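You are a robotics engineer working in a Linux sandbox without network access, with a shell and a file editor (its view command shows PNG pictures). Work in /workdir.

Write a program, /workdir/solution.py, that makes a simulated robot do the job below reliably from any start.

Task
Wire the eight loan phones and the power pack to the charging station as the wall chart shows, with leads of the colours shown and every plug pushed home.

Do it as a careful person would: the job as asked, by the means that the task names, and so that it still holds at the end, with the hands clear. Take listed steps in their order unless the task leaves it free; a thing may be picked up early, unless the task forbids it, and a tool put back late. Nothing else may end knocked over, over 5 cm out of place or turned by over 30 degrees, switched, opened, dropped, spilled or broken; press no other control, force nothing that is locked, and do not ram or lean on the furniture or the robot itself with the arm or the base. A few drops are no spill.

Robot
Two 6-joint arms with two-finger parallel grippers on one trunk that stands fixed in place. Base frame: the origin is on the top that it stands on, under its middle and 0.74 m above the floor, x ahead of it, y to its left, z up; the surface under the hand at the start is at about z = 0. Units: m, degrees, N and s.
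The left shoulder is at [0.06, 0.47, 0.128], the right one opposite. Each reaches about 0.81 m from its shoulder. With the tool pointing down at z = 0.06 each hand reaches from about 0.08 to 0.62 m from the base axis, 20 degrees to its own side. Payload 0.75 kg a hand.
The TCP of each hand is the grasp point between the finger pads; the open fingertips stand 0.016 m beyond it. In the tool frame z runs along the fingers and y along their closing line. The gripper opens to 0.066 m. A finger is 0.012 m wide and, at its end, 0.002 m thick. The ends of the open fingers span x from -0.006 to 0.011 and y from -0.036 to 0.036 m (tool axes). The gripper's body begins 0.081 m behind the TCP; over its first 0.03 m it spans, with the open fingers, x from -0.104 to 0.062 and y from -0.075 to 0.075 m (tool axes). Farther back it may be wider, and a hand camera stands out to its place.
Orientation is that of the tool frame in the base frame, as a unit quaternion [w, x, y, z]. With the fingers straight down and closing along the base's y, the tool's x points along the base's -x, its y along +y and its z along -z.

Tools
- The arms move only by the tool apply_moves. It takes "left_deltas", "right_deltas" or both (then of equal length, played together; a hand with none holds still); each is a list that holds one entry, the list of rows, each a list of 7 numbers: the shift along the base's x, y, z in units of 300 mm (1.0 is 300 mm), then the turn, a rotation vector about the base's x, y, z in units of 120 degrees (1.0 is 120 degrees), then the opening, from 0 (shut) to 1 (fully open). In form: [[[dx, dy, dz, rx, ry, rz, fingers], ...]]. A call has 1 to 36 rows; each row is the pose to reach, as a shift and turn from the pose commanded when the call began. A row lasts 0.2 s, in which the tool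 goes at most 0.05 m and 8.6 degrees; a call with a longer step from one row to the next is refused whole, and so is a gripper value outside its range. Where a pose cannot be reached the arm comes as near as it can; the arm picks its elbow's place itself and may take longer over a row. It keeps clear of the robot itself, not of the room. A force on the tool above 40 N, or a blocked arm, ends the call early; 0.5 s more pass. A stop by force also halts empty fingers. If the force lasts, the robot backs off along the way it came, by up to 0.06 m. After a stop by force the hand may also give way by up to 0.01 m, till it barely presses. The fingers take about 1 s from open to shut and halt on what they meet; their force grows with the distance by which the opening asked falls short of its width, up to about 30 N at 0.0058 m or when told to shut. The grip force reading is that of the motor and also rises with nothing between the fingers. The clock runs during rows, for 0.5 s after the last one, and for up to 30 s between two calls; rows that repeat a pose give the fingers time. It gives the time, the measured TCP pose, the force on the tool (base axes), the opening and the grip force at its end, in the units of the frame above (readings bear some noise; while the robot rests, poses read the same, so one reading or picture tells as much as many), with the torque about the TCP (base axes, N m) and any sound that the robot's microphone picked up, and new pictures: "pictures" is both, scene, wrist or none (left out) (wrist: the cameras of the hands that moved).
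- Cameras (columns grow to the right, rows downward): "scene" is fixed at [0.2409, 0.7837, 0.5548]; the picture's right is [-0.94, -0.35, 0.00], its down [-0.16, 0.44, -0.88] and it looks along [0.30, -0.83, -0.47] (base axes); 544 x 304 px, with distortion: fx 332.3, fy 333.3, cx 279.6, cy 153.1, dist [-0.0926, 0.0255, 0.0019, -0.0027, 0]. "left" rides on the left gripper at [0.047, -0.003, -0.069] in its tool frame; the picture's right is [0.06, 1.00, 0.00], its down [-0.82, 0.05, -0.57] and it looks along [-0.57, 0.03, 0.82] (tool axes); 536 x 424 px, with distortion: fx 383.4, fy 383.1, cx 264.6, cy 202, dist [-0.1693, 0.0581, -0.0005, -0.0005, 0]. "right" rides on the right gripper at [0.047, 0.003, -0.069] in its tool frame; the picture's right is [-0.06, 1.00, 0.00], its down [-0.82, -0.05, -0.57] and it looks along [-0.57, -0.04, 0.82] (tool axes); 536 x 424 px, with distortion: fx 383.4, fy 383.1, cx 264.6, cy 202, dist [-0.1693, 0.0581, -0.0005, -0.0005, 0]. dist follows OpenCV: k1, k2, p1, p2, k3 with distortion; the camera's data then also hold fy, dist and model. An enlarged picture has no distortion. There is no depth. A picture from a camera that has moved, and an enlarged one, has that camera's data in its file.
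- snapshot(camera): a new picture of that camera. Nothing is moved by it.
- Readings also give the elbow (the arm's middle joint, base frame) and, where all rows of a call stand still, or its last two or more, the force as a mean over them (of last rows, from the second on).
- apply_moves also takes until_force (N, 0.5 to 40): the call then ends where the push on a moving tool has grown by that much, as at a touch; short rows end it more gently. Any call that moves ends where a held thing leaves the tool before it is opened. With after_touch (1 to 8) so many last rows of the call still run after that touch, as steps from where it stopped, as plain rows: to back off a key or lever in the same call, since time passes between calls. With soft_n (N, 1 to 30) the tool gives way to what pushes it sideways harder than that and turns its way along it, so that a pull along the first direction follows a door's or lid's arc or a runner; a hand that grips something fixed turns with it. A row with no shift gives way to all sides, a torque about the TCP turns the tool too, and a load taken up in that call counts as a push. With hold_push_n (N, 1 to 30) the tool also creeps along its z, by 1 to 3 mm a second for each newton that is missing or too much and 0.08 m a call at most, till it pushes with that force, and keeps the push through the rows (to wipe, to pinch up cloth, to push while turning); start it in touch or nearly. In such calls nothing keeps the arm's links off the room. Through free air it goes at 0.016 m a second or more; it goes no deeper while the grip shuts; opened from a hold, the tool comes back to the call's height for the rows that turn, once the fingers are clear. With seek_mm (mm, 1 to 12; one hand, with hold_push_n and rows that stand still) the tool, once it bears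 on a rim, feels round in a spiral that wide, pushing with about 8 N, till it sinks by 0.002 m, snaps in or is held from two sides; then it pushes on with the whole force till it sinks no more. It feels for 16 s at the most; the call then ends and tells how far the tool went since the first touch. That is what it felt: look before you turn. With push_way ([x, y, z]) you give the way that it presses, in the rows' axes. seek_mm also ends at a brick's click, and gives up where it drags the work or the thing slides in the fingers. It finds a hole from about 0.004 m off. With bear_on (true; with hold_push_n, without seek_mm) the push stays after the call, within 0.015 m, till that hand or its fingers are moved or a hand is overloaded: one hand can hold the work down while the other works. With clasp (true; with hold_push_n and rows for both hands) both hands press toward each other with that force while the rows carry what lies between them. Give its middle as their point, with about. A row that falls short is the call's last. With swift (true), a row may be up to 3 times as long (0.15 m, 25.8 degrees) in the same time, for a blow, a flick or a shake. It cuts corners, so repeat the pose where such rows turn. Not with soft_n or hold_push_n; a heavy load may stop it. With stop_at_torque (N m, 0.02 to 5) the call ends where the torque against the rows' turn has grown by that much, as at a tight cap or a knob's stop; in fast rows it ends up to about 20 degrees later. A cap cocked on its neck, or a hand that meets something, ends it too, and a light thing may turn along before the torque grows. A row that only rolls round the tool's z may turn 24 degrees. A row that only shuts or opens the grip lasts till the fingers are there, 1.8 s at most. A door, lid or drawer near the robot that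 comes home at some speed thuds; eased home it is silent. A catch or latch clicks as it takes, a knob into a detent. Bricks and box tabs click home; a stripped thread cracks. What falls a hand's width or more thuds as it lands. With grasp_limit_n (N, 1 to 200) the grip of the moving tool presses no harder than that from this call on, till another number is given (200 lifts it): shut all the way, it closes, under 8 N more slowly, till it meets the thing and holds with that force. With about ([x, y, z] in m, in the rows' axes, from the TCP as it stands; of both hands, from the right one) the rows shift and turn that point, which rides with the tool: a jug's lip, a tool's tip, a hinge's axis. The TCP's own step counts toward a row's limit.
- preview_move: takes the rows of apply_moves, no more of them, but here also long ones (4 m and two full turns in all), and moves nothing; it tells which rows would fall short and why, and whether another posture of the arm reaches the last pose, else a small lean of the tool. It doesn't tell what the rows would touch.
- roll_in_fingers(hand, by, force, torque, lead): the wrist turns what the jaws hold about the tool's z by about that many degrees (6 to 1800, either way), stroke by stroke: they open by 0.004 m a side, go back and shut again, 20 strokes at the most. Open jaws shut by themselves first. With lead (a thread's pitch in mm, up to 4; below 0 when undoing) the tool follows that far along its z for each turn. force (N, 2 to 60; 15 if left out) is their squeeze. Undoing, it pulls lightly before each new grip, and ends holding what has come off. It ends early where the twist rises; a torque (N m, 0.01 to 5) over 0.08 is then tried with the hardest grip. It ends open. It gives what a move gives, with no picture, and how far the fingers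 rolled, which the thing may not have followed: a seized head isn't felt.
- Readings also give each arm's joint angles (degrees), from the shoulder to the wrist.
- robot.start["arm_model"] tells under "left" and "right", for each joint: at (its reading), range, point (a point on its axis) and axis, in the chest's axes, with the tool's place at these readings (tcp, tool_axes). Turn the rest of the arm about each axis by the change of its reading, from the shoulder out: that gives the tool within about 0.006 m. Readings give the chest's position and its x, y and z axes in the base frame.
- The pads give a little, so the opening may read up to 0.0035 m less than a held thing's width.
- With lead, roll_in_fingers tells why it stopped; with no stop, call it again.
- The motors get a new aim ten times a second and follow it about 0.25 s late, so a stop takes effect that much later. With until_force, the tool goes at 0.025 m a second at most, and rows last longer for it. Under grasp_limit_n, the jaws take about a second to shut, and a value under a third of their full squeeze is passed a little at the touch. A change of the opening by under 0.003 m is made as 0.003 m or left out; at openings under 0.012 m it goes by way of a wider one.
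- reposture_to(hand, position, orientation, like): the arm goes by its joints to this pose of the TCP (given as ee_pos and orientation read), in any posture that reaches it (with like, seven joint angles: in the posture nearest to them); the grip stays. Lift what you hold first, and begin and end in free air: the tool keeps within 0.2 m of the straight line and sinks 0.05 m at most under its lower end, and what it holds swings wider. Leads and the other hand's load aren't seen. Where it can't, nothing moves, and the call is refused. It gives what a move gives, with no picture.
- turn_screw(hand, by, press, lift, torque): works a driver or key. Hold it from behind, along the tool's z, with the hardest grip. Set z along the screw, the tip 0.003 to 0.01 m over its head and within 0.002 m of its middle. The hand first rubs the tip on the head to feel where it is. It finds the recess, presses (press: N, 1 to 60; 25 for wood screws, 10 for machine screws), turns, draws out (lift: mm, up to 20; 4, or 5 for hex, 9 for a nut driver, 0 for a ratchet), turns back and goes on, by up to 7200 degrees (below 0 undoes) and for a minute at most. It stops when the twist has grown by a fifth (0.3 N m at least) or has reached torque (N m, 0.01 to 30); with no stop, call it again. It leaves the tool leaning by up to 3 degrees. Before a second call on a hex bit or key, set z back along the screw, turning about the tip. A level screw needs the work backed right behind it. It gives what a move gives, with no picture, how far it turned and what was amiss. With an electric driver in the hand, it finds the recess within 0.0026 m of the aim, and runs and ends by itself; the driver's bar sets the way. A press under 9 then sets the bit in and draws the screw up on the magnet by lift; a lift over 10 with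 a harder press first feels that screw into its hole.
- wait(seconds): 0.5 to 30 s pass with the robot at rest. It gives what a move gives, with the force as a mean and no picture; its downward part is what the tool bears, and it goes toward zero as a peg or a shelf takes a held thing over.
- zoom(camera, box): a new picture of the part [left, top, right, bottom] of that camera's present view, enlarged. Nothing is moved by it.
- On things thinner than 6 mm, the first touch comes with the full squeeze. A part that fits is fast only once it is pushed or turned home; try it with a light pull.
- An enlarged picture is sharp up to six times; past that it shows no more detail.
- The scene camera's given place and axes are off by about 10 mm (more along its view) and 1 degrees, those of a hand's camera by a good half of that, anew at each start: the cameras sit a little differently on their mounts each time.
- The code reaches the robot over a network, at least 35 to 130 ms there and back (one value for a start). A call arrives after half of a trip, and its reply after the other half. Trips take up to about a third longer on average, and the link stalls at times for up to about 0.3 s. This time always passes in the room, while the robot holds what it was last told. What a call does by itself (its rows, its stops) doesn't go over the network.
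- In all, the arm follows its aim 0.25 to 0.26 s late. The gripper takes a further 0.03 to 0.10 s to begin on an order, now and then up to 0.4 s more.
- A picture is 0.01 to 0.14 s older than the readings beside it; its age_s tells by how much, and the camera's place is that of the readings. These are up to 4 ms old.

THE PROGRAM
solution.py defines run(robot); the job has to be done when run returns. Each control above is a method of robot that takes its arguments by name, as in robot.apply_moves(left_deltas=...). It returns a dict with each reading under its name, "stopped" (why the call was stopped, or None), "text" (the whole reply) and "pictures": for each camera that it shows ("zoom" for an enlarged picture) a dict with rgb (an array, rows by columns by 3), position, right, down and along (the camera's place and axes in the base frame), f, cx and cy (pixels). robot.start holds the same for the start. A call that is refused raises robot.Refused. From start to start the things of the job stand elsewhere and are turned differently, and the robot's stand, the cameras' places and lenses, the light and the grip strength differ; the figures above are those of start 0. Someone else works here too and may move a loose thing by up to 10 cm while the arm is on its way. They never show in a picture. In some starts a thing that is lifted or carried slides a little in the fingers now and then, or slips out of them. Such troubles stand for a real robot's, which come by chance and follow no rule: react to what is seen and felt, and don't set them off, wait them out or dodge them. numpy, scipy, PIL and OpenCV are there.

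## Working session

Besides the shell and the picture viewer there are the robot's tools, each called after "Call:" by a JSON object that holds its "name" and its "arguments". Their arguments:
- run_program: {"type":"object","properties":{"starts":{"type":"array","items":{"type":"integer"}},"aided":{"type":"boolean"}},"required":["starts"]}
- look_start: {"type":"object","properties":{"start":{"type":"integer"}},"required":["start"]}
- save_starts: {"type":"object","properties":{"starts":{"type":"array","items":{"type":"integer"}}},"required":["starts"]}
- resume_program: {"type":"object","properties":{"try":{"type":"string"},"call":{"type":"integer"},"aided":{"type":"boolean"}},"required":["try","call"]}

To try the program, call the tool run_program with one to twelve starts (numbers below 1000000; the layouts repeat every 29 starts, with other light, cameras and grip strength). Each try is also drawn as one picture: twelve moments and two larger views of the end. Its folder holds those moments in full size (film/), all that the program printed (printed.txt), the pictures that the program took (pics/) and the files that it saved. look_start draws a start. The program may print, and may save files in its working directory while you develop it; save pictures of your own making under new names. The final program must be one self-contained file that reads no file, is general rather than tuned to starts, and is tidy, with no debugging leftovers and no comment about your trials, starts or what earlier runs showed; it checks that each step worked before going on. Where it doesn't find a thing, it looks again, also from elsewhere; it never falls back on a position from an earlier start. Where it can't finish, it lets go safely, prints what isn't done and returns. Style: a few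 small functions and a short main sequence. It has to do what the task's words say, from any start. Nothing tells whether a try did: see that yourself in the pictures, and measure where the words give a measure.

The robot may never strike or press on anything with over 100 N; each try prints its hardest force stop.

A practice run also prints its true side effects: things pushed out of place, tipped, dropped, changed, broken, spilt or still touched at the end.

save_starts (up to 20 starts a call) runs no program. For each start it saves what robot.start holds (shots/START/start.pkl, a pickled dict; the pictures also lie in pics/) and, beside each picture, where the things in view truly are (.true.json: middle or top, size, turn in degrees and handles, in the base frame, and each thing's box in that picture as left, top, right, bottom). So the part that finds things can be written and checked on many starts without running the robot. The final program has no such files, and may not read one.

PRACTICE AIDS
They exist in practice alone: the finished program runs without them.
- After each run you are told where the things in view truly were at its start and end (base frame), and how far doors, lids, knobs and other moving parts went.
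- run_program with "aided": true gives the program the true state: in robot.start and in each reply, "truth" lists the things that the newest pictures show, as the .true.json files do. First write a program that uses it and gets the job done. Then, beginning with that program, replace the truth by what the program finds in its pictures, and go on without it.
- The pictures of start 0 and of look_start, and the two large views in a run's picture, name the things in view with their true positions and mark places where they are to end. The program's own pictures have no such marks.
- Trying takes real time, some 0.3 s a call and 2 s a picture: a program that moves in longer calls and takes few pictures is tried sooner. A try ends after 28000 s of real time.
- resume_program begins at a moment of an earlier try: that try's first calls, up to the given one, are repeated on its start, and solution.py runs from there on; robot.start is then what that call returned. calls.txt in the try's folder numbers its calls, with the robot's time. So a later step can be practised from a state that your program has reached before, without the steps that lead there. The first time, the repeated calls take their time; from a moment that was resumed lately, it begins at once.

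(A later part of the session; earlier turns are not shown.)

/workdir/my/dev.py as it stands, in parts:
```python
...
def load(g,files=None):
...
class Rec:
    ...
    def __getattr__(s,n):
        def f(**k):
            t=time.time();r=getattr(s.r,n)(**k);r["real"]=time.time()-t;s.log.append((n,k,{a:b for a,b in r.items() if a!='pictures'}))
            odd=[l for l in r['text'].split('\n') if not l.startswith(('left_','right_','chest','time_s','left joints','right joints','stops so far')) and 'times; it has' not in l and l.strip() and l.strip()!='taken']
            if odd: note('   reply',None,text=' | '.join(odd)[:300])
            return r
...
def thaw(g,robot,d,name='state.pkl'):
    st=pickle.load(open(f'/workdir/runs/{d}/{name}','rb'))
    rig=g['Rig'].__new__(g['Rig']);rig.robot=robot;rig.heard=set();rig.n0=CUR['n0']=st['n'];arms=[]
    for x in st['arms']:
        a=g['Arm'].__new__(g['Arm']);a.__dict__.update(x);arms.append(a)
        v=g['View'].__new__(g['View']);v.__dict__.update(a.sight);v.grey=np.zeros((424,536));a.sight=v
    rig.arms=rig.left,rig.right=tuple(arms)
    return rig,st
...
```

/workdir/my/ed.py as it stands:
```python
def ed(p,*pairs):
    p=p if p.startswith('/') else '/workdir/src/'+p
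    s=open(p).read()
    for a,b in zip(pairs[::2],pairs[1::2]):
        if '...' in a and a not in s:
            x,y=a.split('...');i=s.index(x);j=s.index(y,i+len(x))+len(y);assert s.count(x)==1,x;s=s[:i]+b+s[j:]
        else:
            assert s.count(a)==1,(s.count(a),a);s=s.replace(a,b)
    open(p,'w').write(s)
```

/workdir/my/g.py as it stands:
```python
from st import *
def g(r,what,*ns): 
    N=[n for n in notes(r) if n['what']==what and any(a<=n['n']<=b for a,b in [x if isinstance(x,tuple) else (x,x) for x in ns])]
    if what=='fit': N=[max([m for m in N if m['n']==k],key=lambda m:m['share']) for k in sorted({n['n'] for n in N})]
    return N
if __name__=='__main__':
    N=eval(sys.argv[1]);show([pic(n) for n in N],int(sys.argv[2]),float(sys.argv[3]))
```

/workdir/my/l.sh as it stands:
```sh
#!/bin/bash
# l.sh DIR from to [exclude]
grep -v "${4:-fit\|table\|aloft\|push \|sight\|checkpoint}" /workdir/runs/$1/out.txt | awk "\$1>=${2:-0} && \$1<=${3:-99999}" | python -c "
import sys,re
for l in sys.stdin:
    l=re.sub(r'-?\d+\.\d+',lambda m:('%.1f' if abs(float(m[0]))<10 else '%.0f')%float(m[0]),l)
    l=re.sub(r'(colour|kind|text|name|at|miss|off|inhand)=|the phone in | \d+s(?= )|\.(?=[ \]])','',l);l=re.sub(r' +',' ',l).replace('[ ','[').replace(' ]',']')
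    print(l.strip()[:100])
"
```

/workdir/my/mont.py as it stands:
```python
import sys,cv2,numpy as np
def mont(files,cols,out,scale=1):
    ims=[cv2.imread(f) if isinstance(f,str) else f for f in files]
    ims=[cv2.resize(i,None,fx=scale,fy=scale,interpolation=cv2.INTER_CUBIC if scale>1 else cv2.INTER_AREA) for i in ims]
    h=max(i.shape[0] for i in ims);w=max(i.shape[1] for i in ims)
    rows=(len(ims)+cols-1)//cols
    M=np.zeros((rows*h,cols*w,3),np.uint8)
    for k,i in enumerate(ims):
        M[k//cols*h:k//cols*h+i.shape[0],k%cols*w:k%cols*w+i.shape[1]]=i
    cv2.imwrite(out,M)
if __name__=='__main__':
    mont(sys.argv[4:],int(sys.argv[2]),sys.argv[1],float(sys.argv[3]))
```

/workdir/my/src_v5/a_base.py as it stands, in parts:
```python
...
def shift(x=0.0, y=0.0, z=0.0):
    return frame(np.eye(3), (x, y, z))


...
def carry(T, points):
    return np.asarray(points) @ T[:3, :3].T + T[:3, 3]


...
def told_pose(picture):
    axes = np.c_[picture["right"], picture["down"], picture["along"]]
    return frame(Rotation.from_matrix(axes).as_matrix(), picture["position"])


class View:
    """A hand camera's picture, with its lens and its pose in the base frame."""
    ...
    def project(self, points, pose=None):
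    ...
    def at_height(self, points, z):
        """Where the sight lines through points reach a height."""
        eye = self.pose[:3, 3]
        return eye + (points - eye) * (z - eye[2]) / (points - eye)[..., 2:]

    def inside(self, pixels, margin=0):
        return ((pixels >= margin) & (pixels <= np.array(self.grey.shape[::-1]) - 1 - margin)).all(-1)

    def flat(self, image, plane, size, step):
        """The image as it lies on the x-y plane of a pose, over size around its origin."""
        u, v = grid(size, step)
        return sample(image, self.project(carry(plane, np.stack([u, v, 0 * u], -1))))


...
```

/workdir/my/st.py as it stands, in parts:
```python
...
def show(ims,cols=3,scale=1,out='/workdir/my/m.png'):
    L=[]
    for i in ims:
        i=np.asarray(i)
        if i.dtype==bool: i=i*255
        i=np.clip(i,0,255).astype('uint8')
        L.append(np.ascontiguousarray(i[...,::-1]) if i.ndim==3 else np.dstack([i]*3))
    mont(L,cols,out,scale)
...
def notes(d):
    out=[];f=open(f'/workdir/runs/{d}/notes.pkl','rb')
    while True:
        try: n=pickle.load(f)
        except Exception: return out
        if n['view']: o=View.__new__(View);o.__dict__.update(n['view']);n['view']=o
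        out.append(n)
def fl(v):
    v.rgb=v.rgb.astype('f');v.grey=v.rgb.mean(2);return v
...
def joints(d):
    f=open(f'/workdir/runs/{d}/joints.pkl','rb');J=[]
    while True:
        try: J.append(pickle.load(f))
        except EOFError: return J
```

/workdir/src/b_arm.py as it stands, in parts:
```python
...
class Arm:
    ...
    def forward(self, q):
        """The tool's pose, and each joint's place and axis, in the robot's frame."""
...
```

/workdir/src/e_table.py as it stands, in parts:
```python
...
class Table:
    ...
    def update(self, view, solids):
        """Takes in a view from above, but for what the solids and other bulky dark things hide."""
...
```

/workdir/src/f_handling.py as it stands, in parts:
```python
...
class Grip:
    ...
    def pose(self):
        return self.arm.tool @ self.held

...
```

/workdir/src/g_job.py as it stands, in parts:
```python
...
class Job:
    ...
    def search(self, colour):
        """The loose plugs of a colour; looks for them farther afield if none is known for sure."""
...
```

```bash
cd /workdir/my; python - <<'E'
from ed import ed
ed('/workdir/my/dev.py',"'stops so far'))","'stops so far','hardest press'))",
"            t=time.time();r=","            if len(s.log)>CUR.get('calls',1100): raise RuntimeError('too many calls')\n            t=time.time();r=")
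E
sed -i '/reply text=hardest press/d' ../runs/035_start7/out.txt
X="fit\|table\|push \|checkpoint\|first\|peck\|snap\|SEATED\|sight\|down\|reply"; bash l.sh 035_start7 355 420 "$X" | tr '\n' ';'; echo;  bash l.sh 035_start22 310 322 "$X" | tr '\n' ';'; echo
cat > t8.py <<'E'
from st import *
class R:
    class Refused(Exception): pass
def rigof(d):
    return thaw(globals(),R(),d,sorted(f for f in os.listdir('/workdir/runs/'+d) if f.startswith('state'))[0])[0]
if __name__=='__main__':
  for d,ns in ('035_start7',(378,379,416,417,418)),('035_start22',(319,320,407,439,470,502)):
    rig=rigof(d)
    for j in joints(d):
        if j['n'] in ns:
            a=getattr(rig,j['arm']);T,P,_=a.forward(j['q']);T0=a.forward(j['q0'])[0];T1=a.forward(j['aims'][-1])[0]
            f=lambda x:np.round(x/MM).astype(int)
            print(j['n'],j['arm'][0],j['who'][-3:-1],'from',f(T0[:3,3]),'to',f(T1[:3,3]),'at',f(T[:3,3]),'cam',f(carry(T,(.075,0,-.07))),'wrist',f(P[4]),'elbow',f(P[2]),'x',np.round(T[:3,0],1))
E
python t8.py
```

```text
355 grasp width=11 [3.1 0 3.1] lean=23;373 lies [-278 197 3.3 -0 8.6 2.1] pitch=22 arm=left crowding=0.6;375 grasp width=15 [4.0 0 1.0] lean=25;376 aloft tilt=50 yaw=-25;378 TROUBLE a move was cut short;410 lies [-302 194 4.4 7.1 0.3 -165] pitch=22 arm=left crowding=19;412 grasp width=15 [2.9 0 -1.2] lean=25;413 aloft tilt=50 yaw=-25;416 TROUBLE a move was cut short;
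315 lies [-271 174 3.5 -2.3 9.7 28] pitch=22 arm=left crowding=27;317 grasp width=15 [5.2 0 -1.0] lean=25;318 aloft tilt=30 yaw=-27;319 TROUBLE a move was cut short;
378 l ['first_end', 'swing'] from [ 56 260  54] to [ 293 -151  338] at [ 68 -17 346] cam [-20  22 311] wrist [-93  59 437] elbow [ 11 338 399] x [-0.4  0.2 -0.9]
379 l ['let_go', 'go'] from [ 68 -17 346] to [ 50 261 138] at [ 49 259 138] cam [-48 260 171] wrist [-33 257 320] elbow [ 79 513 430] x [-0.9  0.  -0.4]
416 l ['first_end', 'swing'] from [ 64 258  51] to [ 289 -163  340] at [  73 -118  350] cam [ 34 -52 283] wrist [-60  29 367] elbow [ 18 318 390] x [ 0.1  0.2 -1. ]
417 l ['let_go', 'go'] from [  73 -118  350] to [ 64 252 138] at [  75 -118  350] cam [ 35 -52 284] wrist [-60  28 369] elbow [ 19 317 389] x [ 0.1  0.2 -1. ]
418 l ['attempt', 'let_go'] from [  75 -118  350] to [  72 -120  345] at [  75 -118  349] cam [ 35 -52 282] wrist [-59  28 366] elbow [ 19 317 389] x [ 0.1  0.2 -1. ]
319 l ['first_end', 'swing'] from [-11 146  48] to [241 -99 338] at [ 32 -15 339] cam [-59  31 330] wrist [-100   53  473] elbow [  3 322 390] x [-0.6  0.3 -0.7]
320 l ['let_go', 'go'] from [ 32 -15 339] to [-13 145 125] at [ 30 -16 342] cam [-61  31 332] wrist [-101   54  475] elbow [  3 322 389] x [-0.6  0.3 -0.7]
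407 r ['look', 'hover'] from [ 71  39 146] to [ -27 -365  127] at [ 44 -60 143] cam [128 -59 202] wrist [ 89  34 314] elbow [  72 -263  353] x [ 0.9 -0.4 -0. ]
439 r ['look', 'hover'] from [ 71  39 147] to [ -27 -365  127] at [ 43 -70 143] cam [123 -76 207] wrist [ 88  25 313] elbow [  71 -271  360] x [ 0.9 -0.5  0.1]
470 r ['look', 'hover'] from [ 72  38 146] to [ -27 -365  127] at [ 45 -63 143] cam [128 -65 204] wrist [ 90  28 315] elbow [  72 -269  358] x [ 0.9 -0.5  0. ]
502 r ['look', 'hover'] from [ 72  40 146] to [ -27 -365  127] at [ 42 -72 145] cam [119 -80 212] wrist [ 85  24 314] elbow [  70 -272  361] x [ 0.8 -0.6  0.1]
```

View /workdir/runs/035_start22/film.png

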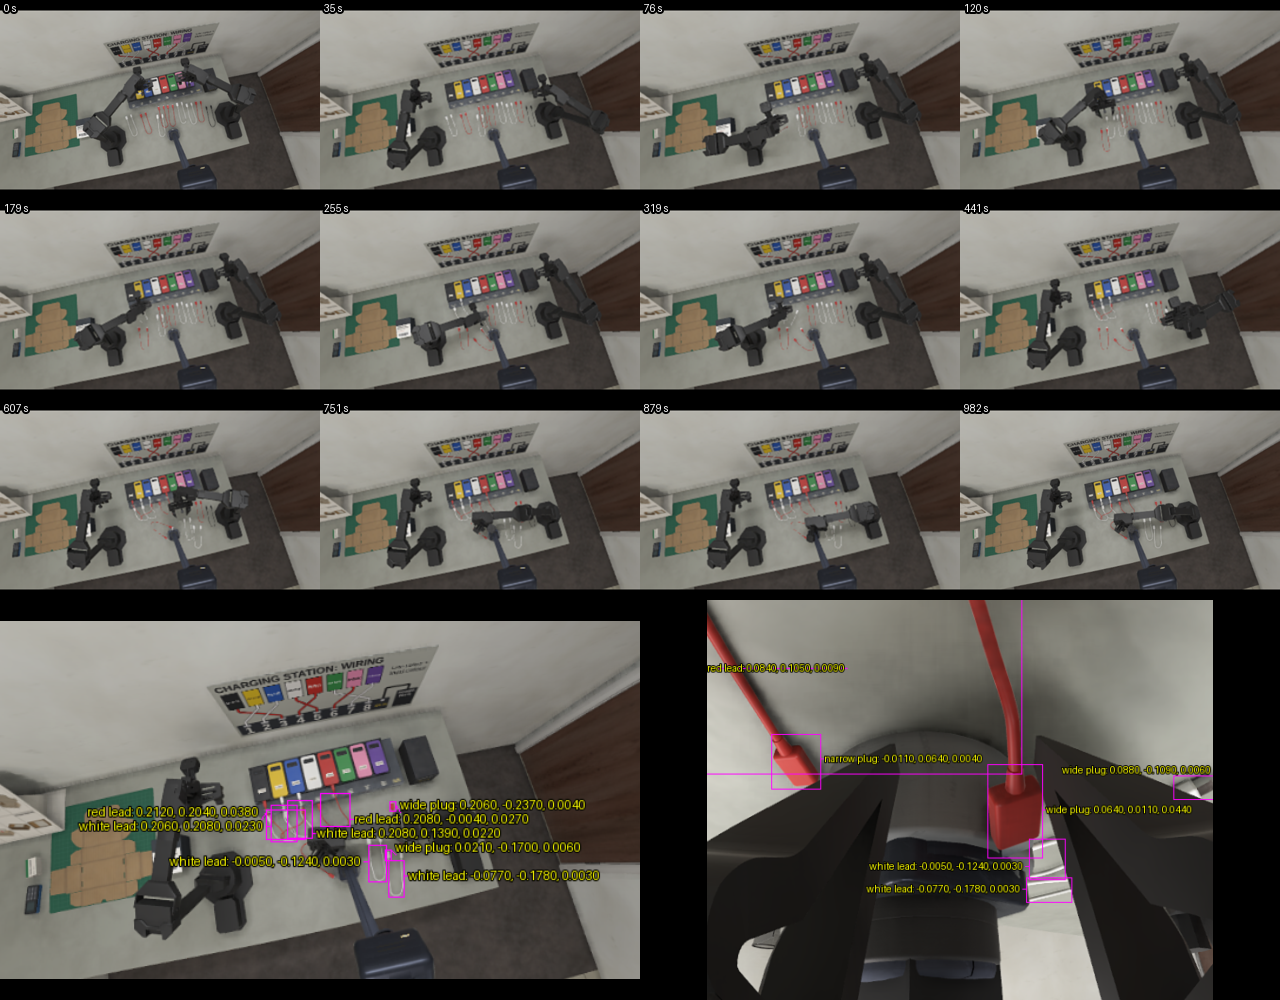

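```bash
cd /workdir/my; X="fit\|table\|push \|checkpoint\|first\|peck\|snap\|SEATED\|sight\|down\|reply\|raw\|labels\|check"; bash l.sh 035_start14 270 362 "$X" | tr '\n' ';'; echo; bash l.sh 035_start13 448 600 "$X" | tr '\n' ';'; python g.py "g('035_start14','table',(322,358))[-8:]+g('035_start14','fit',359,383)+g('035_start13','fit',440,447)+g('035_start13','table',(468,478),(578,589))[-6:]+g('035_start13','fit',1958,2000)" 5 0.6
```

```text
278 lies [-46 -147 4.5 -0.1 0.9 -2.0] pitch=22 arm=right crowding=2.5;280 grasp width=15 [2.5 0 0.1] lean=23;280 PARK white wide [-180 -75 4.4 0 0 4.6] cost=235 awkward=0;281 aloft tilt=0.0 yaw=0.0;295 lies [-229 137 2.9 -0.3 16 2.3] pitch=22 arm=left crowding=61;297 grasp width=15 [2.3 0 -0.6] lean=25;298 aloft tilt=40 yaw=-0.0;313 landed [8.9 0.5 3.6 0 0 -18] crowding=0.3;316 lies [-61 -80 3.1 -3.1 1.4 -18] pitch=22 arm=left crowding=0.3;318 grasp width=12 [2.6 0 0.9] lean=23;319 TROUBLE a move was cut short;341 landed [21 -23 3.6 0 0 -36] crowding=0.2;344 lies [-47 -103 3.3 -3.0 2.6 -33] pitch=22 arm=left crowding=0.2;346 grasp width=12 [2.2 0 0.5] lean=24;359 TROUBLE no red plug lies where one was seen;
478 UNPLUG port 8;484 grasp width=15 [2.8 0 -0.8] lean=22;485 pull F=2 [-12 0.1 -1.3] force=[12 8.7 -4.8] width=15;486 PARK white wide [-180 -240 4.4 0 0 4.6] cost=165 awkward=0;487 aloft tilt=0.0 yaw=0.0;567 lies [-171 -241 4.0 1.0 9.8 -12] pitch=22 arm=right crowding=1.7;569 grasp width=15 [3.6 0 -1.2] lean=25;570 aloft tilt=0.0 yaw=0.0;589 UNPLUG port 8;594 grasp width=15 [1.9 0 -1.2] lean=22;595 pull F=2 [-14 0.6 -1.7] force=[11 9.4 -3.5] width=15;596 PARK white wide [-180 -240 4.4 0 0 4.6] cost=193 awkward=0;597 aloft tilt=0.0 yaw=0.0;
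```

View /workdir/my/m.png

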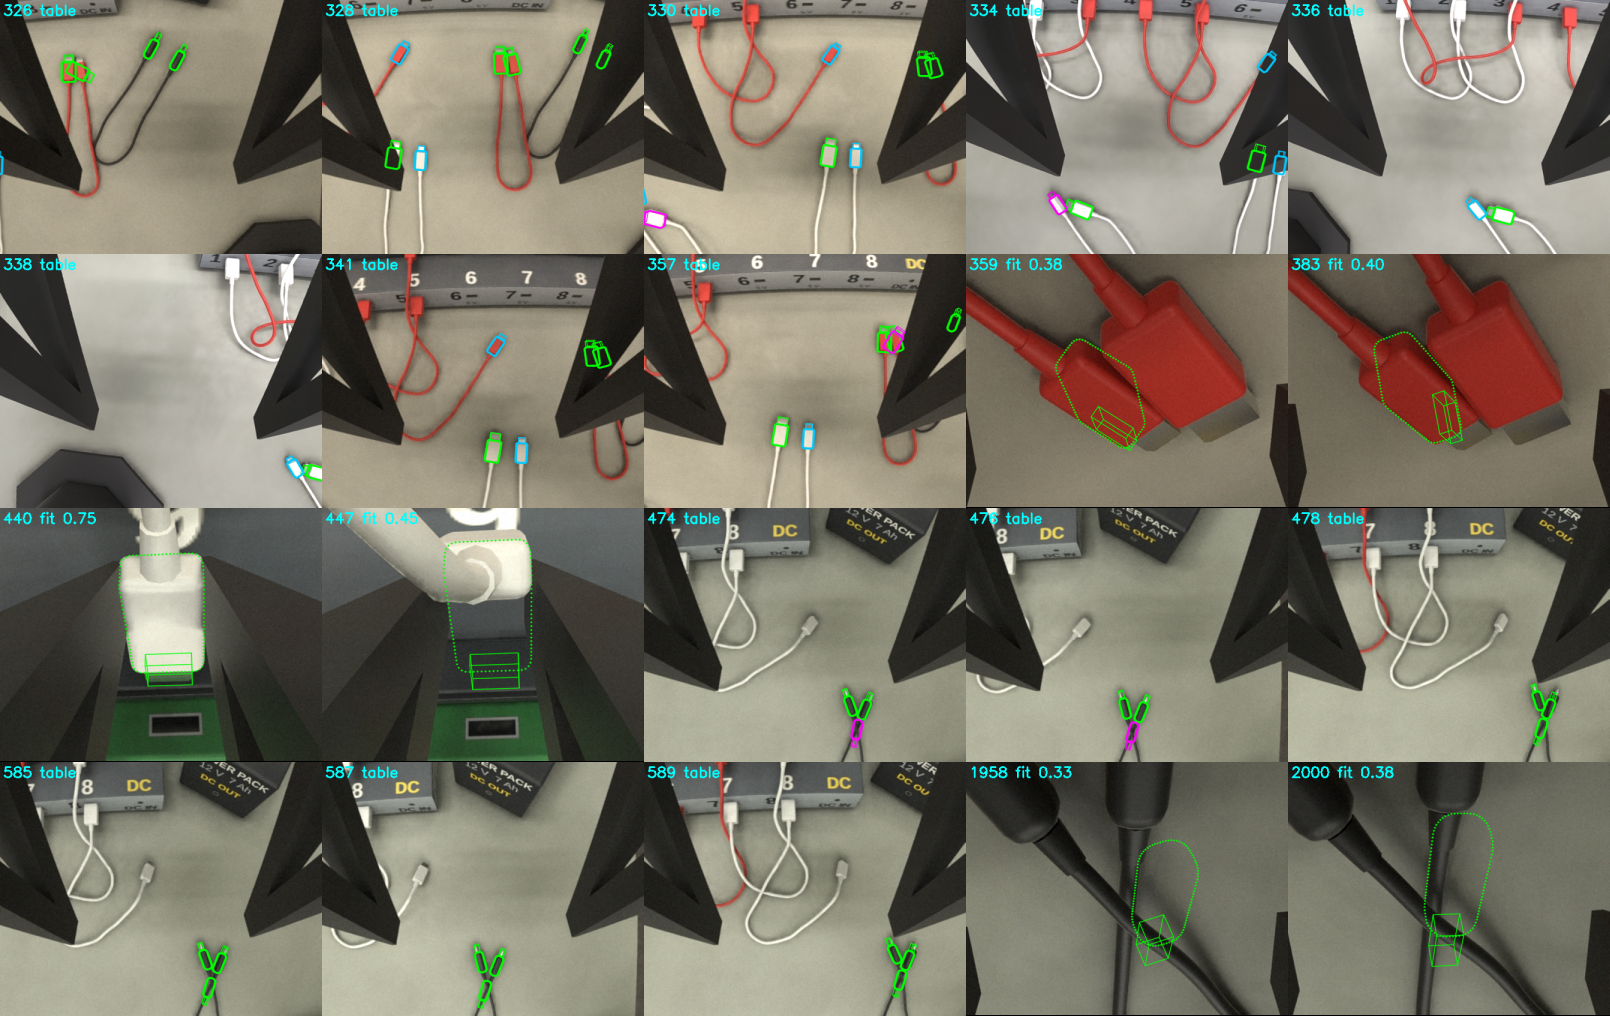

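```bash
cd /workdir/my; cat > t9.py <<'E'
from st import *
ims=[]
for d,ns in ('035_start13',(474,585,589)),('035_start14',(336,330)):
  for n in notes(d):
    if n['what']=='table' and n['n'] in ns:
        v=fl(n['view']);c=v.at_height(carry(v.pose,(0,0,1)),.006)
        rgb=v.flat(v.rgb,shift(*c)@LYING,(.26,.26),MM)
        g=cv2.medianBlur(rgb.astype('B'),51)+np.float32(1)
        g2=cv2.medianBlur(rgb.astype('B'),35)+np.float32(1)
        k=cv2.getStructuringElement(cv2.MORPH_ELLIPSE,(25,25))
        b=rgb[...,2];fill=np.where(b<0.7*g[...,2],g[...,2],b)
        g3=cv2.morphologyEx(cv2.medianBlur(fill.astype('B'),7),cv2.MORPH_OPEN,k)+np.float32(1)
        cm=lambda r:cv2.applyColorMap(np.clip((r-1)*510,0,255).astype('B'),cv2.COLORMAP_JET)[...,::-1]
        ims+=[[rgb,cm(b/g[...,2]),cm(b/g3)]]
show([x[k] for k in range(3) for x in ims],5,1)
E
python t9.py; python - <<'E'
import glob,re
for d in sorted(glob.glob('/workdir/runs/035*')):
    L=[l for l in open(d+'/out.txt') if re.search(' (peck|push|SEATED|TROUBLE|sight) |passed its limit',l)]
    for i,l in enumerate(L):
        if 'passed its limit' in l and 'snap' not in l and re.search('peck|push',L[i+1]) and 'passed' not in L[i-2]:
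            o=[]
            for m in L[i-1:i+9]:
                w=m.split()[2];a=re.search(r'at=\[(.*?)\]',m);F=re.search(r'F=(\d+)',m)
                o.append('STOP' if w=='reply' else (F[1] if F else w)+(str([round(float(x),1) for x in a[1].split()]).replace(' ','') if a else ''))
                if w in('SEATED','TROUBLE'): break
            print(d[-2:],l.split()[0],*o)
E
```

```text
11 266 peck[1.1,-1.7,-1.0] STOP 12[1.6,-1.4,-1.1] sight peck[2.9,0.4,0.4] 12[7.6,0.8,0.4] SEATED
12 308 peck[1.5,-1.2,-0.2] STOP 12[1.3,-1.2,-0.3] sight peck[1.4,-1.0,-0.5] STOP 12[1.5,-1.0,-0.5] sight peck[2.9,0.8,-0.5] 12[7.4,0.9,1.1]
12 313 peck[1.4,-1.0,-0.5] STOP 12[1.5,-1.0,-0.5] sight peck[2.9,0.8,-0.5] 12[7.4,0.9,1.1] SEATED
13 312 peck[1.9,-1.0,-0.5] STOP 12[1.8,-1.3,-0.4] sight peck[3.3,-0.2,-0.5] 12[7.9,0.5,1.0] SEATED
13 335 peck[2.1,-0.4,1.6] STOP 12[2.2,0.5,1.0] sight peck[4.5,0.0,-1.8] 12[10.9,-0.4,-1.9] SEATED
13 442 peck[3.3,-2.0,0.7] STOP 12[3.2,-1.4,-1.6] STOP 16[4.5,-1.3,1.0] 20[22.6,-2.7,14.3] sight TROUBLE
17 290 peck[3.0,0.4,0.1] STOP 12[4.1,0.9,-0.1] STOP 16[8.2,-0.0,-0.3] SEATED
18 203 peck[1.2,1.4,1.1] STOP 12[1.2,1.3,0.8] sight peck[0.9,1.8,-0.2] STOP 12[1.0,1.8,-0.3] sight peck[2.9,-0.8,-0.7] 12[7.5,-0.7,0.6]
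18 208 peck[0.9,1.8,-0.2] STOP 12[1.0,1.8,-0.3] sight peck[2.9,-0.8,-0.7] 12[7.5,-0.7,0.6] SEATED
18 334 peck[1.2,1.2,-0.5] STOP 12[1.3,0.9,-0.6] sight peck[4.3,-0.0,-0.6] STOP 12[5.8,0.2,0.7] 16[10.5,-0.1,0.7] SEATED
18 339 peck[4.3,-0.0,-0.6] STOP 12[5.8,0.2,0.7] 16[10.5,-0.1,0.7] SEATED
18 425 peck[2.8,-0.1,2.2] STOP 12[2.7,0.3,2.0] STOP 16[2.8,1.0,1.9] sight peck[4.6,-1.0,-1.1] 12[10.1,-0.2,-0.8] SEATED
19 218 peck[1.7,2.3,-0.6] STOP 12[2.0,1.8,-1.4] sight peck[2.4,-1.0,-0.9] 12[4.6,-0.3,-0.8] 16[8.6,-0.2,-0.8] SEATED
19 259 peck[1.8,-2.0,0.0] STOP 12[2.2,-2.3,-0.6] sight peck[3.8,0.2,-0.1] 12[8.0,0.1,-0.7] SEATED
t2 312 peck[3.6,-0.2,-0.3] STOP 12[5.7,0.4,-0.3] STOP 16[10.3,-0.1,-0.3] SEATED
```

View /workdir/my/m.png

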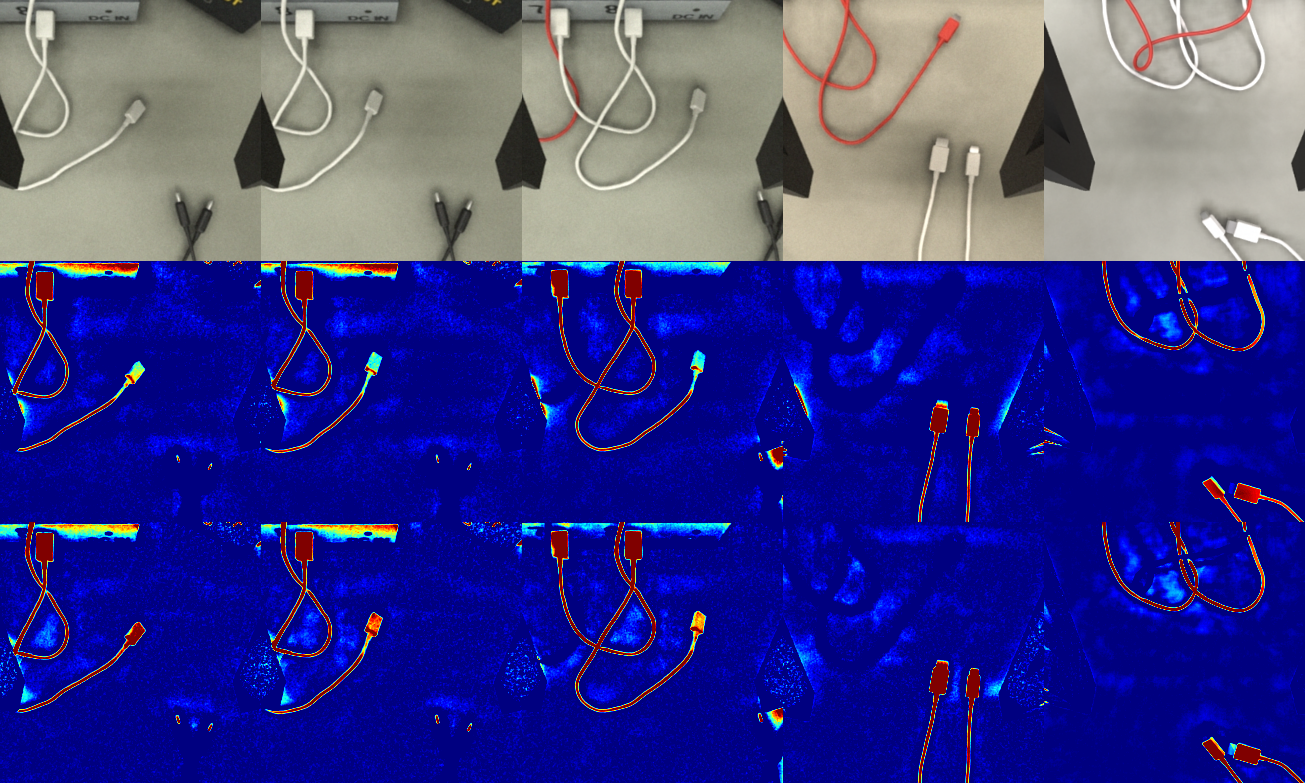

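```bash
cd /workdir/my; X="fit\|table\|push \|checkpoint\|first\|peck\|snap\|sight\|down\|reply\|raw\|labels\|check\|aloft\|pull"; bash l.sh 035_start18 440 600 "$X" | tr '\n' ';' | sed 's/crowding/cr/g'; echo; bash l.sh 035_start7 100 112 "$X" | tr '\n' ';'; echo; python g.py "g('035_start18','table',(266,286))[1:3]+g('035_start18','table',(436,457))[-2:]+g('035_start18','fit',(455,459),(499,503))+g('035_start18','table',(527,546))[-1:]+g('035_start18','table',(580,591))[-1:]+g('035_start18','check',(800,821))[-5:-3]+g('035_start13','check',(845,857))[-4:-2]+g('035_start7','table',(96,104))[-1:]+g('035_start7','table',(113,135))[-3:-1]" 5 0.55
cat > c.py <<'E'
import sys,re,glob,numpy as np
np.set_printoptions(precision=1,suppress=True)
R=[];odd=[]
for d in sorted(glob.glob(f'/workdir/runs/{sys.argv[1]}*')):
    k=0;seen=set()
    for l in open(d+'/out.txt'):
        if ' labels ' in l: k=int(l.split('=')[1])
        if ' check ' in l:
            o=[float(x) for x in re.search(r'off=\[(.*?)\]',l)[1].split()];sh=float(re.search(r'share=(\S+)',l)[1]);nm=re.search('name=(.*?) off',l)[1][-6:]
            R.append((nm[:4],sh,o[0],o[5],k))
            if (sh<.45 or o[0]<-1.3 or abs(o[5])>4.5) and nm not in seen: seen.add(nm);odd.append('%s/%s %s s%.2f x%.1f yaw%.0f L%d'%(d.split('start')[-1],l.split()[0],nm,sh,o[0],o[5],k))
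for t in sorted({r[0] for r in R}):
    A=np.array([r[1:] for r in R if r[0]==t]);print(t,len(A),'share',np.percentile(A[:,0],[0,10,50]),'x',np.percentile(A[:,1],[0,5,50,95,100]),'labels',np.percentile(A[:,3],[0,50]))
print('; '.join(odd))
E
python c.py 035;python - <<'E'
import glob,re
G=[]
for d in sorted(glob.glob('/workdir/runs/03[45]*')):
    seq=[]
    for l in open(d+'/out.txt'):
        w=l.split()[2]
        if w=='peck': seq=[]
        if w in('peck','push'): seq.append(round(float(re.search(r'at=\[ *(\S+)',l)[1]),1))
        if w=='SEATED': G.append(seq)
print(len(G),[sum(len(g)==k for g in G) for k in range(1,7)],[g for g in G if len(g)>2 and g[1]-g[0]<1])
E
```

```text
441 grasp width=9.4 [1.9 0 2.3] lean=21;441 PARK black barrel [-180 -330 5.0 0 0 4.6] cost=142 awkward=0;458 lies [-173 -2.8 6.8 83 44 50] pitch=22 arm=right cr=139;459 TROUBLE something is in the fingers' way;481 lies [-173 -2.6 6.5 81 46 47] pitch=22 arm=right cr=139;483 grasp width=12 [14 0 -0.8] lean=22;483 REGRIP;483 PARK white wide [-180 -225 4.4 0 0 4.6] cost=171 awkward=0;502 lies [-172 -222 7.1 90 2.7 6.6] pitch=22 arm=right cr=201;503 TROUBLE something is in the fingers' way;525 lies [-178 -205 7.1 0.9 -5.8 18] pitch=22 arm=right cr=108;526 TROUBLE a move was cut short;548 lies [-174 -207 7.9 0.3 -7.3 7.6] pitch=22 arm=right cr=108;550 grasp width=15 [13 0 2.0] lean=15;550 REGRIP;550 PARK white wide [-180 -120 4.4 0 0 4.6] cost=264 awkward=0;564 lies [-180 -122 4.3 -0.6 6.7 10] pitch=22 arm=right cr=53;566 grasp width=15 [2.9 0 -1.3] lean=25;581 SEATED port 8;591 UNPLUG port 8;596 grasp width=15 [2.0 0 -0.3] lean=22;598 PARK white wide [-180 -225 4.4 0 0 4.6] cost=166 awkward=0;
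103 lies [-145 307 5.4 -0.4 -0.2 18] pitch=-34 arm=left crowding=9.2;105 grasp width=15 [2.5 0 6.3] lean=-35;105 REGRIP;105 PARK white wide [-90 255 4.4 0 0 4.6] cost=473 awkward=1;110 TROUBLE a move was cut short;
 bay 176 share [0.9 0.9 0.9] x [-1.5 -0.7  0.1  0.8  1.5] labels [1. 2.]
DC I 8 share [0.7 0.7 0.7] x [-0.3 -0.1  0.4  0.8  0.8] labels [1. 1.]
port 216 share [0.5 0.6 0.8] x [-2.2 -1.2  0.1  1.1  1.3] labels [0. 2.]
r pa 8 share [0.7 0.8 0.8] x [-0.7 -0.5  0.3  1.2  1.2] labels [0. 0.]
13/659  bay 8 s0.91 x-1.1 yaw-6 L1; 13/744 port 3 s0.65 x-2.2 yaw-0 L3; 13/991 port 2 s0.76 x-1.5 yaw0 L3; 15/482 port 1 s0.92 x-1.8 yaw-3 L2; 15/494 port 2 s0.62 x-1.4 yaw1 L2; 18/802 port 8 s0.65 x-0.5 yaw-7 L1; 7/619  bay 3 s0.91 x-0.7 yaw-5 L2
292 [0, 177, 113, 2, 0, 0] [[4.3, 5.2, 8.5]]
```

View /workdir/my/m.png

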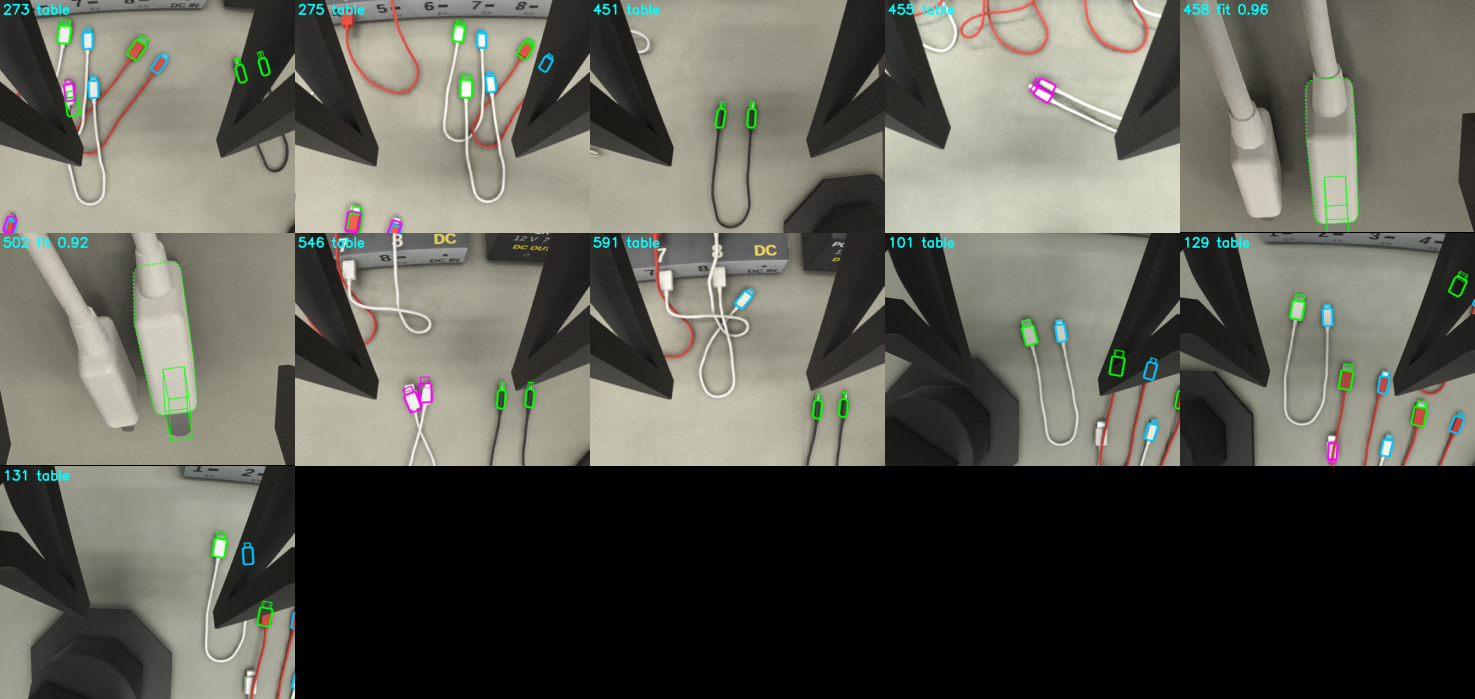

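```bash
cd /workdir/my; bash l.sh 035_start18 600 830 "fit\|table\|push \|checkpoint\|first\|peck\|snap\|sight\|down\|reply\|raw\|labels\|check\|aloft\|pull\|grasp" | tr '\n' ';'; echo; cat > t6.py <<'E'
from st import *
R=[]
for d in sorted(glob.glob('/workdir/runs/035*')):
  f=open(d+'/notes.pkl','rb');k=0
  while k<45:
    try: n=pickle.load(f)
    except Exception: break
    if n['what']=='raw': mv=n['moved']
    if n['what']=='check':
        k+=1;o=View.__new__(View);o.__dict__.update(n['view']);v=fl(o);nm=n['name']
        if not nm[-1].isdigit(): continue
        bay=int(nm[-1]);port=nm[0]=='p';P=(port_pose if port else phone_pose)(bay)
        ray=P[:3,3]-v.pose[:3,3];t=-ray[0]/ray[2];z=h=0
        if port:
            im=v.flat(v.rgb.max(2),P@shift(0,.020)@UPRIGHT,(.016,.028),.2*MM)
            dark=(im<0.62*np.median(im)).sum(1)>3;r=np.nonzero(dark)[0]
            if len(r): z=-((r[0]+r[-1])/2-len(im)//2)*.2;h=(r[-1]-r[0])*.2
        R.append((port,n['off'][0],n['off'][0]-mv[0]-mv[2]*t,n['off'][0]-z*t,h,n['share'],bay,int(d.split('start')[-1])))
R=np.array(R);pickle.dump(R,open('/tmp/R.pkl','wb'))
for p in 0,1:
    r=R[R[:,0]==p];print(p,len(r),r[:,1:5].mean(0),r[:,1:5].std(0),np.percentile(r[:,1:5],[0,2,98,100],axis=0).T.round(1).tolist())
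r=r[abs(r[:,4]-np.median(r[:,4]))<1];print(len(r),r[:,3].std(),np.percentile(r[:,3],[0,2,50,98,100]))
E
python t6.py
```

```text
675 lies [-179 -228 3.9 -1.1 8.8 15] pitch=22 arm=right crowding=2.9;685 SEATED port 8;691 landed [11 11 3.6 0 0 -66] crowding=8.1;693 lies [-58 -270 3.3 0.8 1.8 -64] pitch=22 arm=right crowding=8.1;700 SEATED bay 6;708 lies [-181 -332 4.3 -0.1 8.2 -9.6] pitch=22 arm=right crowding=2.6;725 SEATED DC IN;731 landed [28 -53 5.0 0 0 -36] crowding=0.8;733 pack [0.6 -372 28 0 0 -0.9];735 lies [-71 -369 4.4 -0.4 -1.4 -37] pitch=22 arm=right crowding=0.8;742 SEATED the power pack;821 RESEAT port 8;
0 85 [0.19 0.45 0.19 0.  ] [0.45 0.5  0.45 0.  ] [[-1.1, -0.7, 1.0, 1.5], [-1.0, -0.7, 1.3, 1.5], [-1.1, -0.7, 1.0, 1.5], [0.0, 0.0, 0.0, 0.0]]
1 112 [ 0.08  0.43 -0.32 17.83] [0.68 0.55 0.46 0.28] [[-2.2, -1.4, 1.2, 1.3], [-1.1, -0.9, 1.2, 1.6], [-1.7, -1.5, 0.5, 0.6], [17.2, 17.4, 18.4, 19.0]]
111 0.4645062006460083 [-1.7  -1.53 -0.25  0.47  0.57]
```

```bash
cd /workdir/my; cat > t10.py <<'E'
from st import *
ims=[]
for s in range(29):
    p=pickle.load(open(f'/workdir/shots/{s}/start.pkl','rb'));c=p['pictures']['scene']
    v=View.__new__(View);v.focal=np.array([c['f'],c.get('fy',c['f'])]);v.centre=np.array([c['cx'],c['cy']]);v.lens=c.get('dist',np.zeros(5));v.pose=told_pose(c);v.grey=c['rgb'][...,0]
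    if abs(v.pose[1,2])>.6 and v.inside(v.project(np.array([[0,0,0],[-.08,0,.3]]))).all() and len(ims)<3:
        im=cv2.resize(c['rgb'],None,fx=2,fy=2)
        for z in np.arange(0,.61,.1):
            for x in (0.05,0,-.05,-.1,-.15,-.2):
                cv2.circle(im,tuple((v.project(np.array([x,0,z]))*2).astype(int)),3,(255,0,0) if x==0 else (0,255,0),-1)
        u=int(np.clip(v.project(np.array([-.05,0,.2]))[0]*2,230,im.shape[1]-230));ims.append(im[:,u-230:u+230]);print(s,v.pose[:3,3])
show(ims,3,0.9);m=p['arm_model']['left'];print(m['range'],m['point'])
E
python t10.py
```

```text
2 [0.15 0.89 0.43]
3 [0.25 0.98 0.34]
4 [0.05 0.73 0.44]
[[-175.0, 175.0], [-104.0, 70.0], [0.0, 0.0], [2.0, 178.0], [-175.0, 175.0], [-105.0, 126.0], [-175.0, 175.0]] [[0.06, 0.47, -0.048], [0.06, 0.47, 0.0], [0.06, 0.47, 0.0], [0.1615, 0.3367, 0.2559], [0.2808, 0.1799, 0.29], [0.3405, 0.1014, 0.3071], [0.3396, 0.1023, 0.2023]]
```

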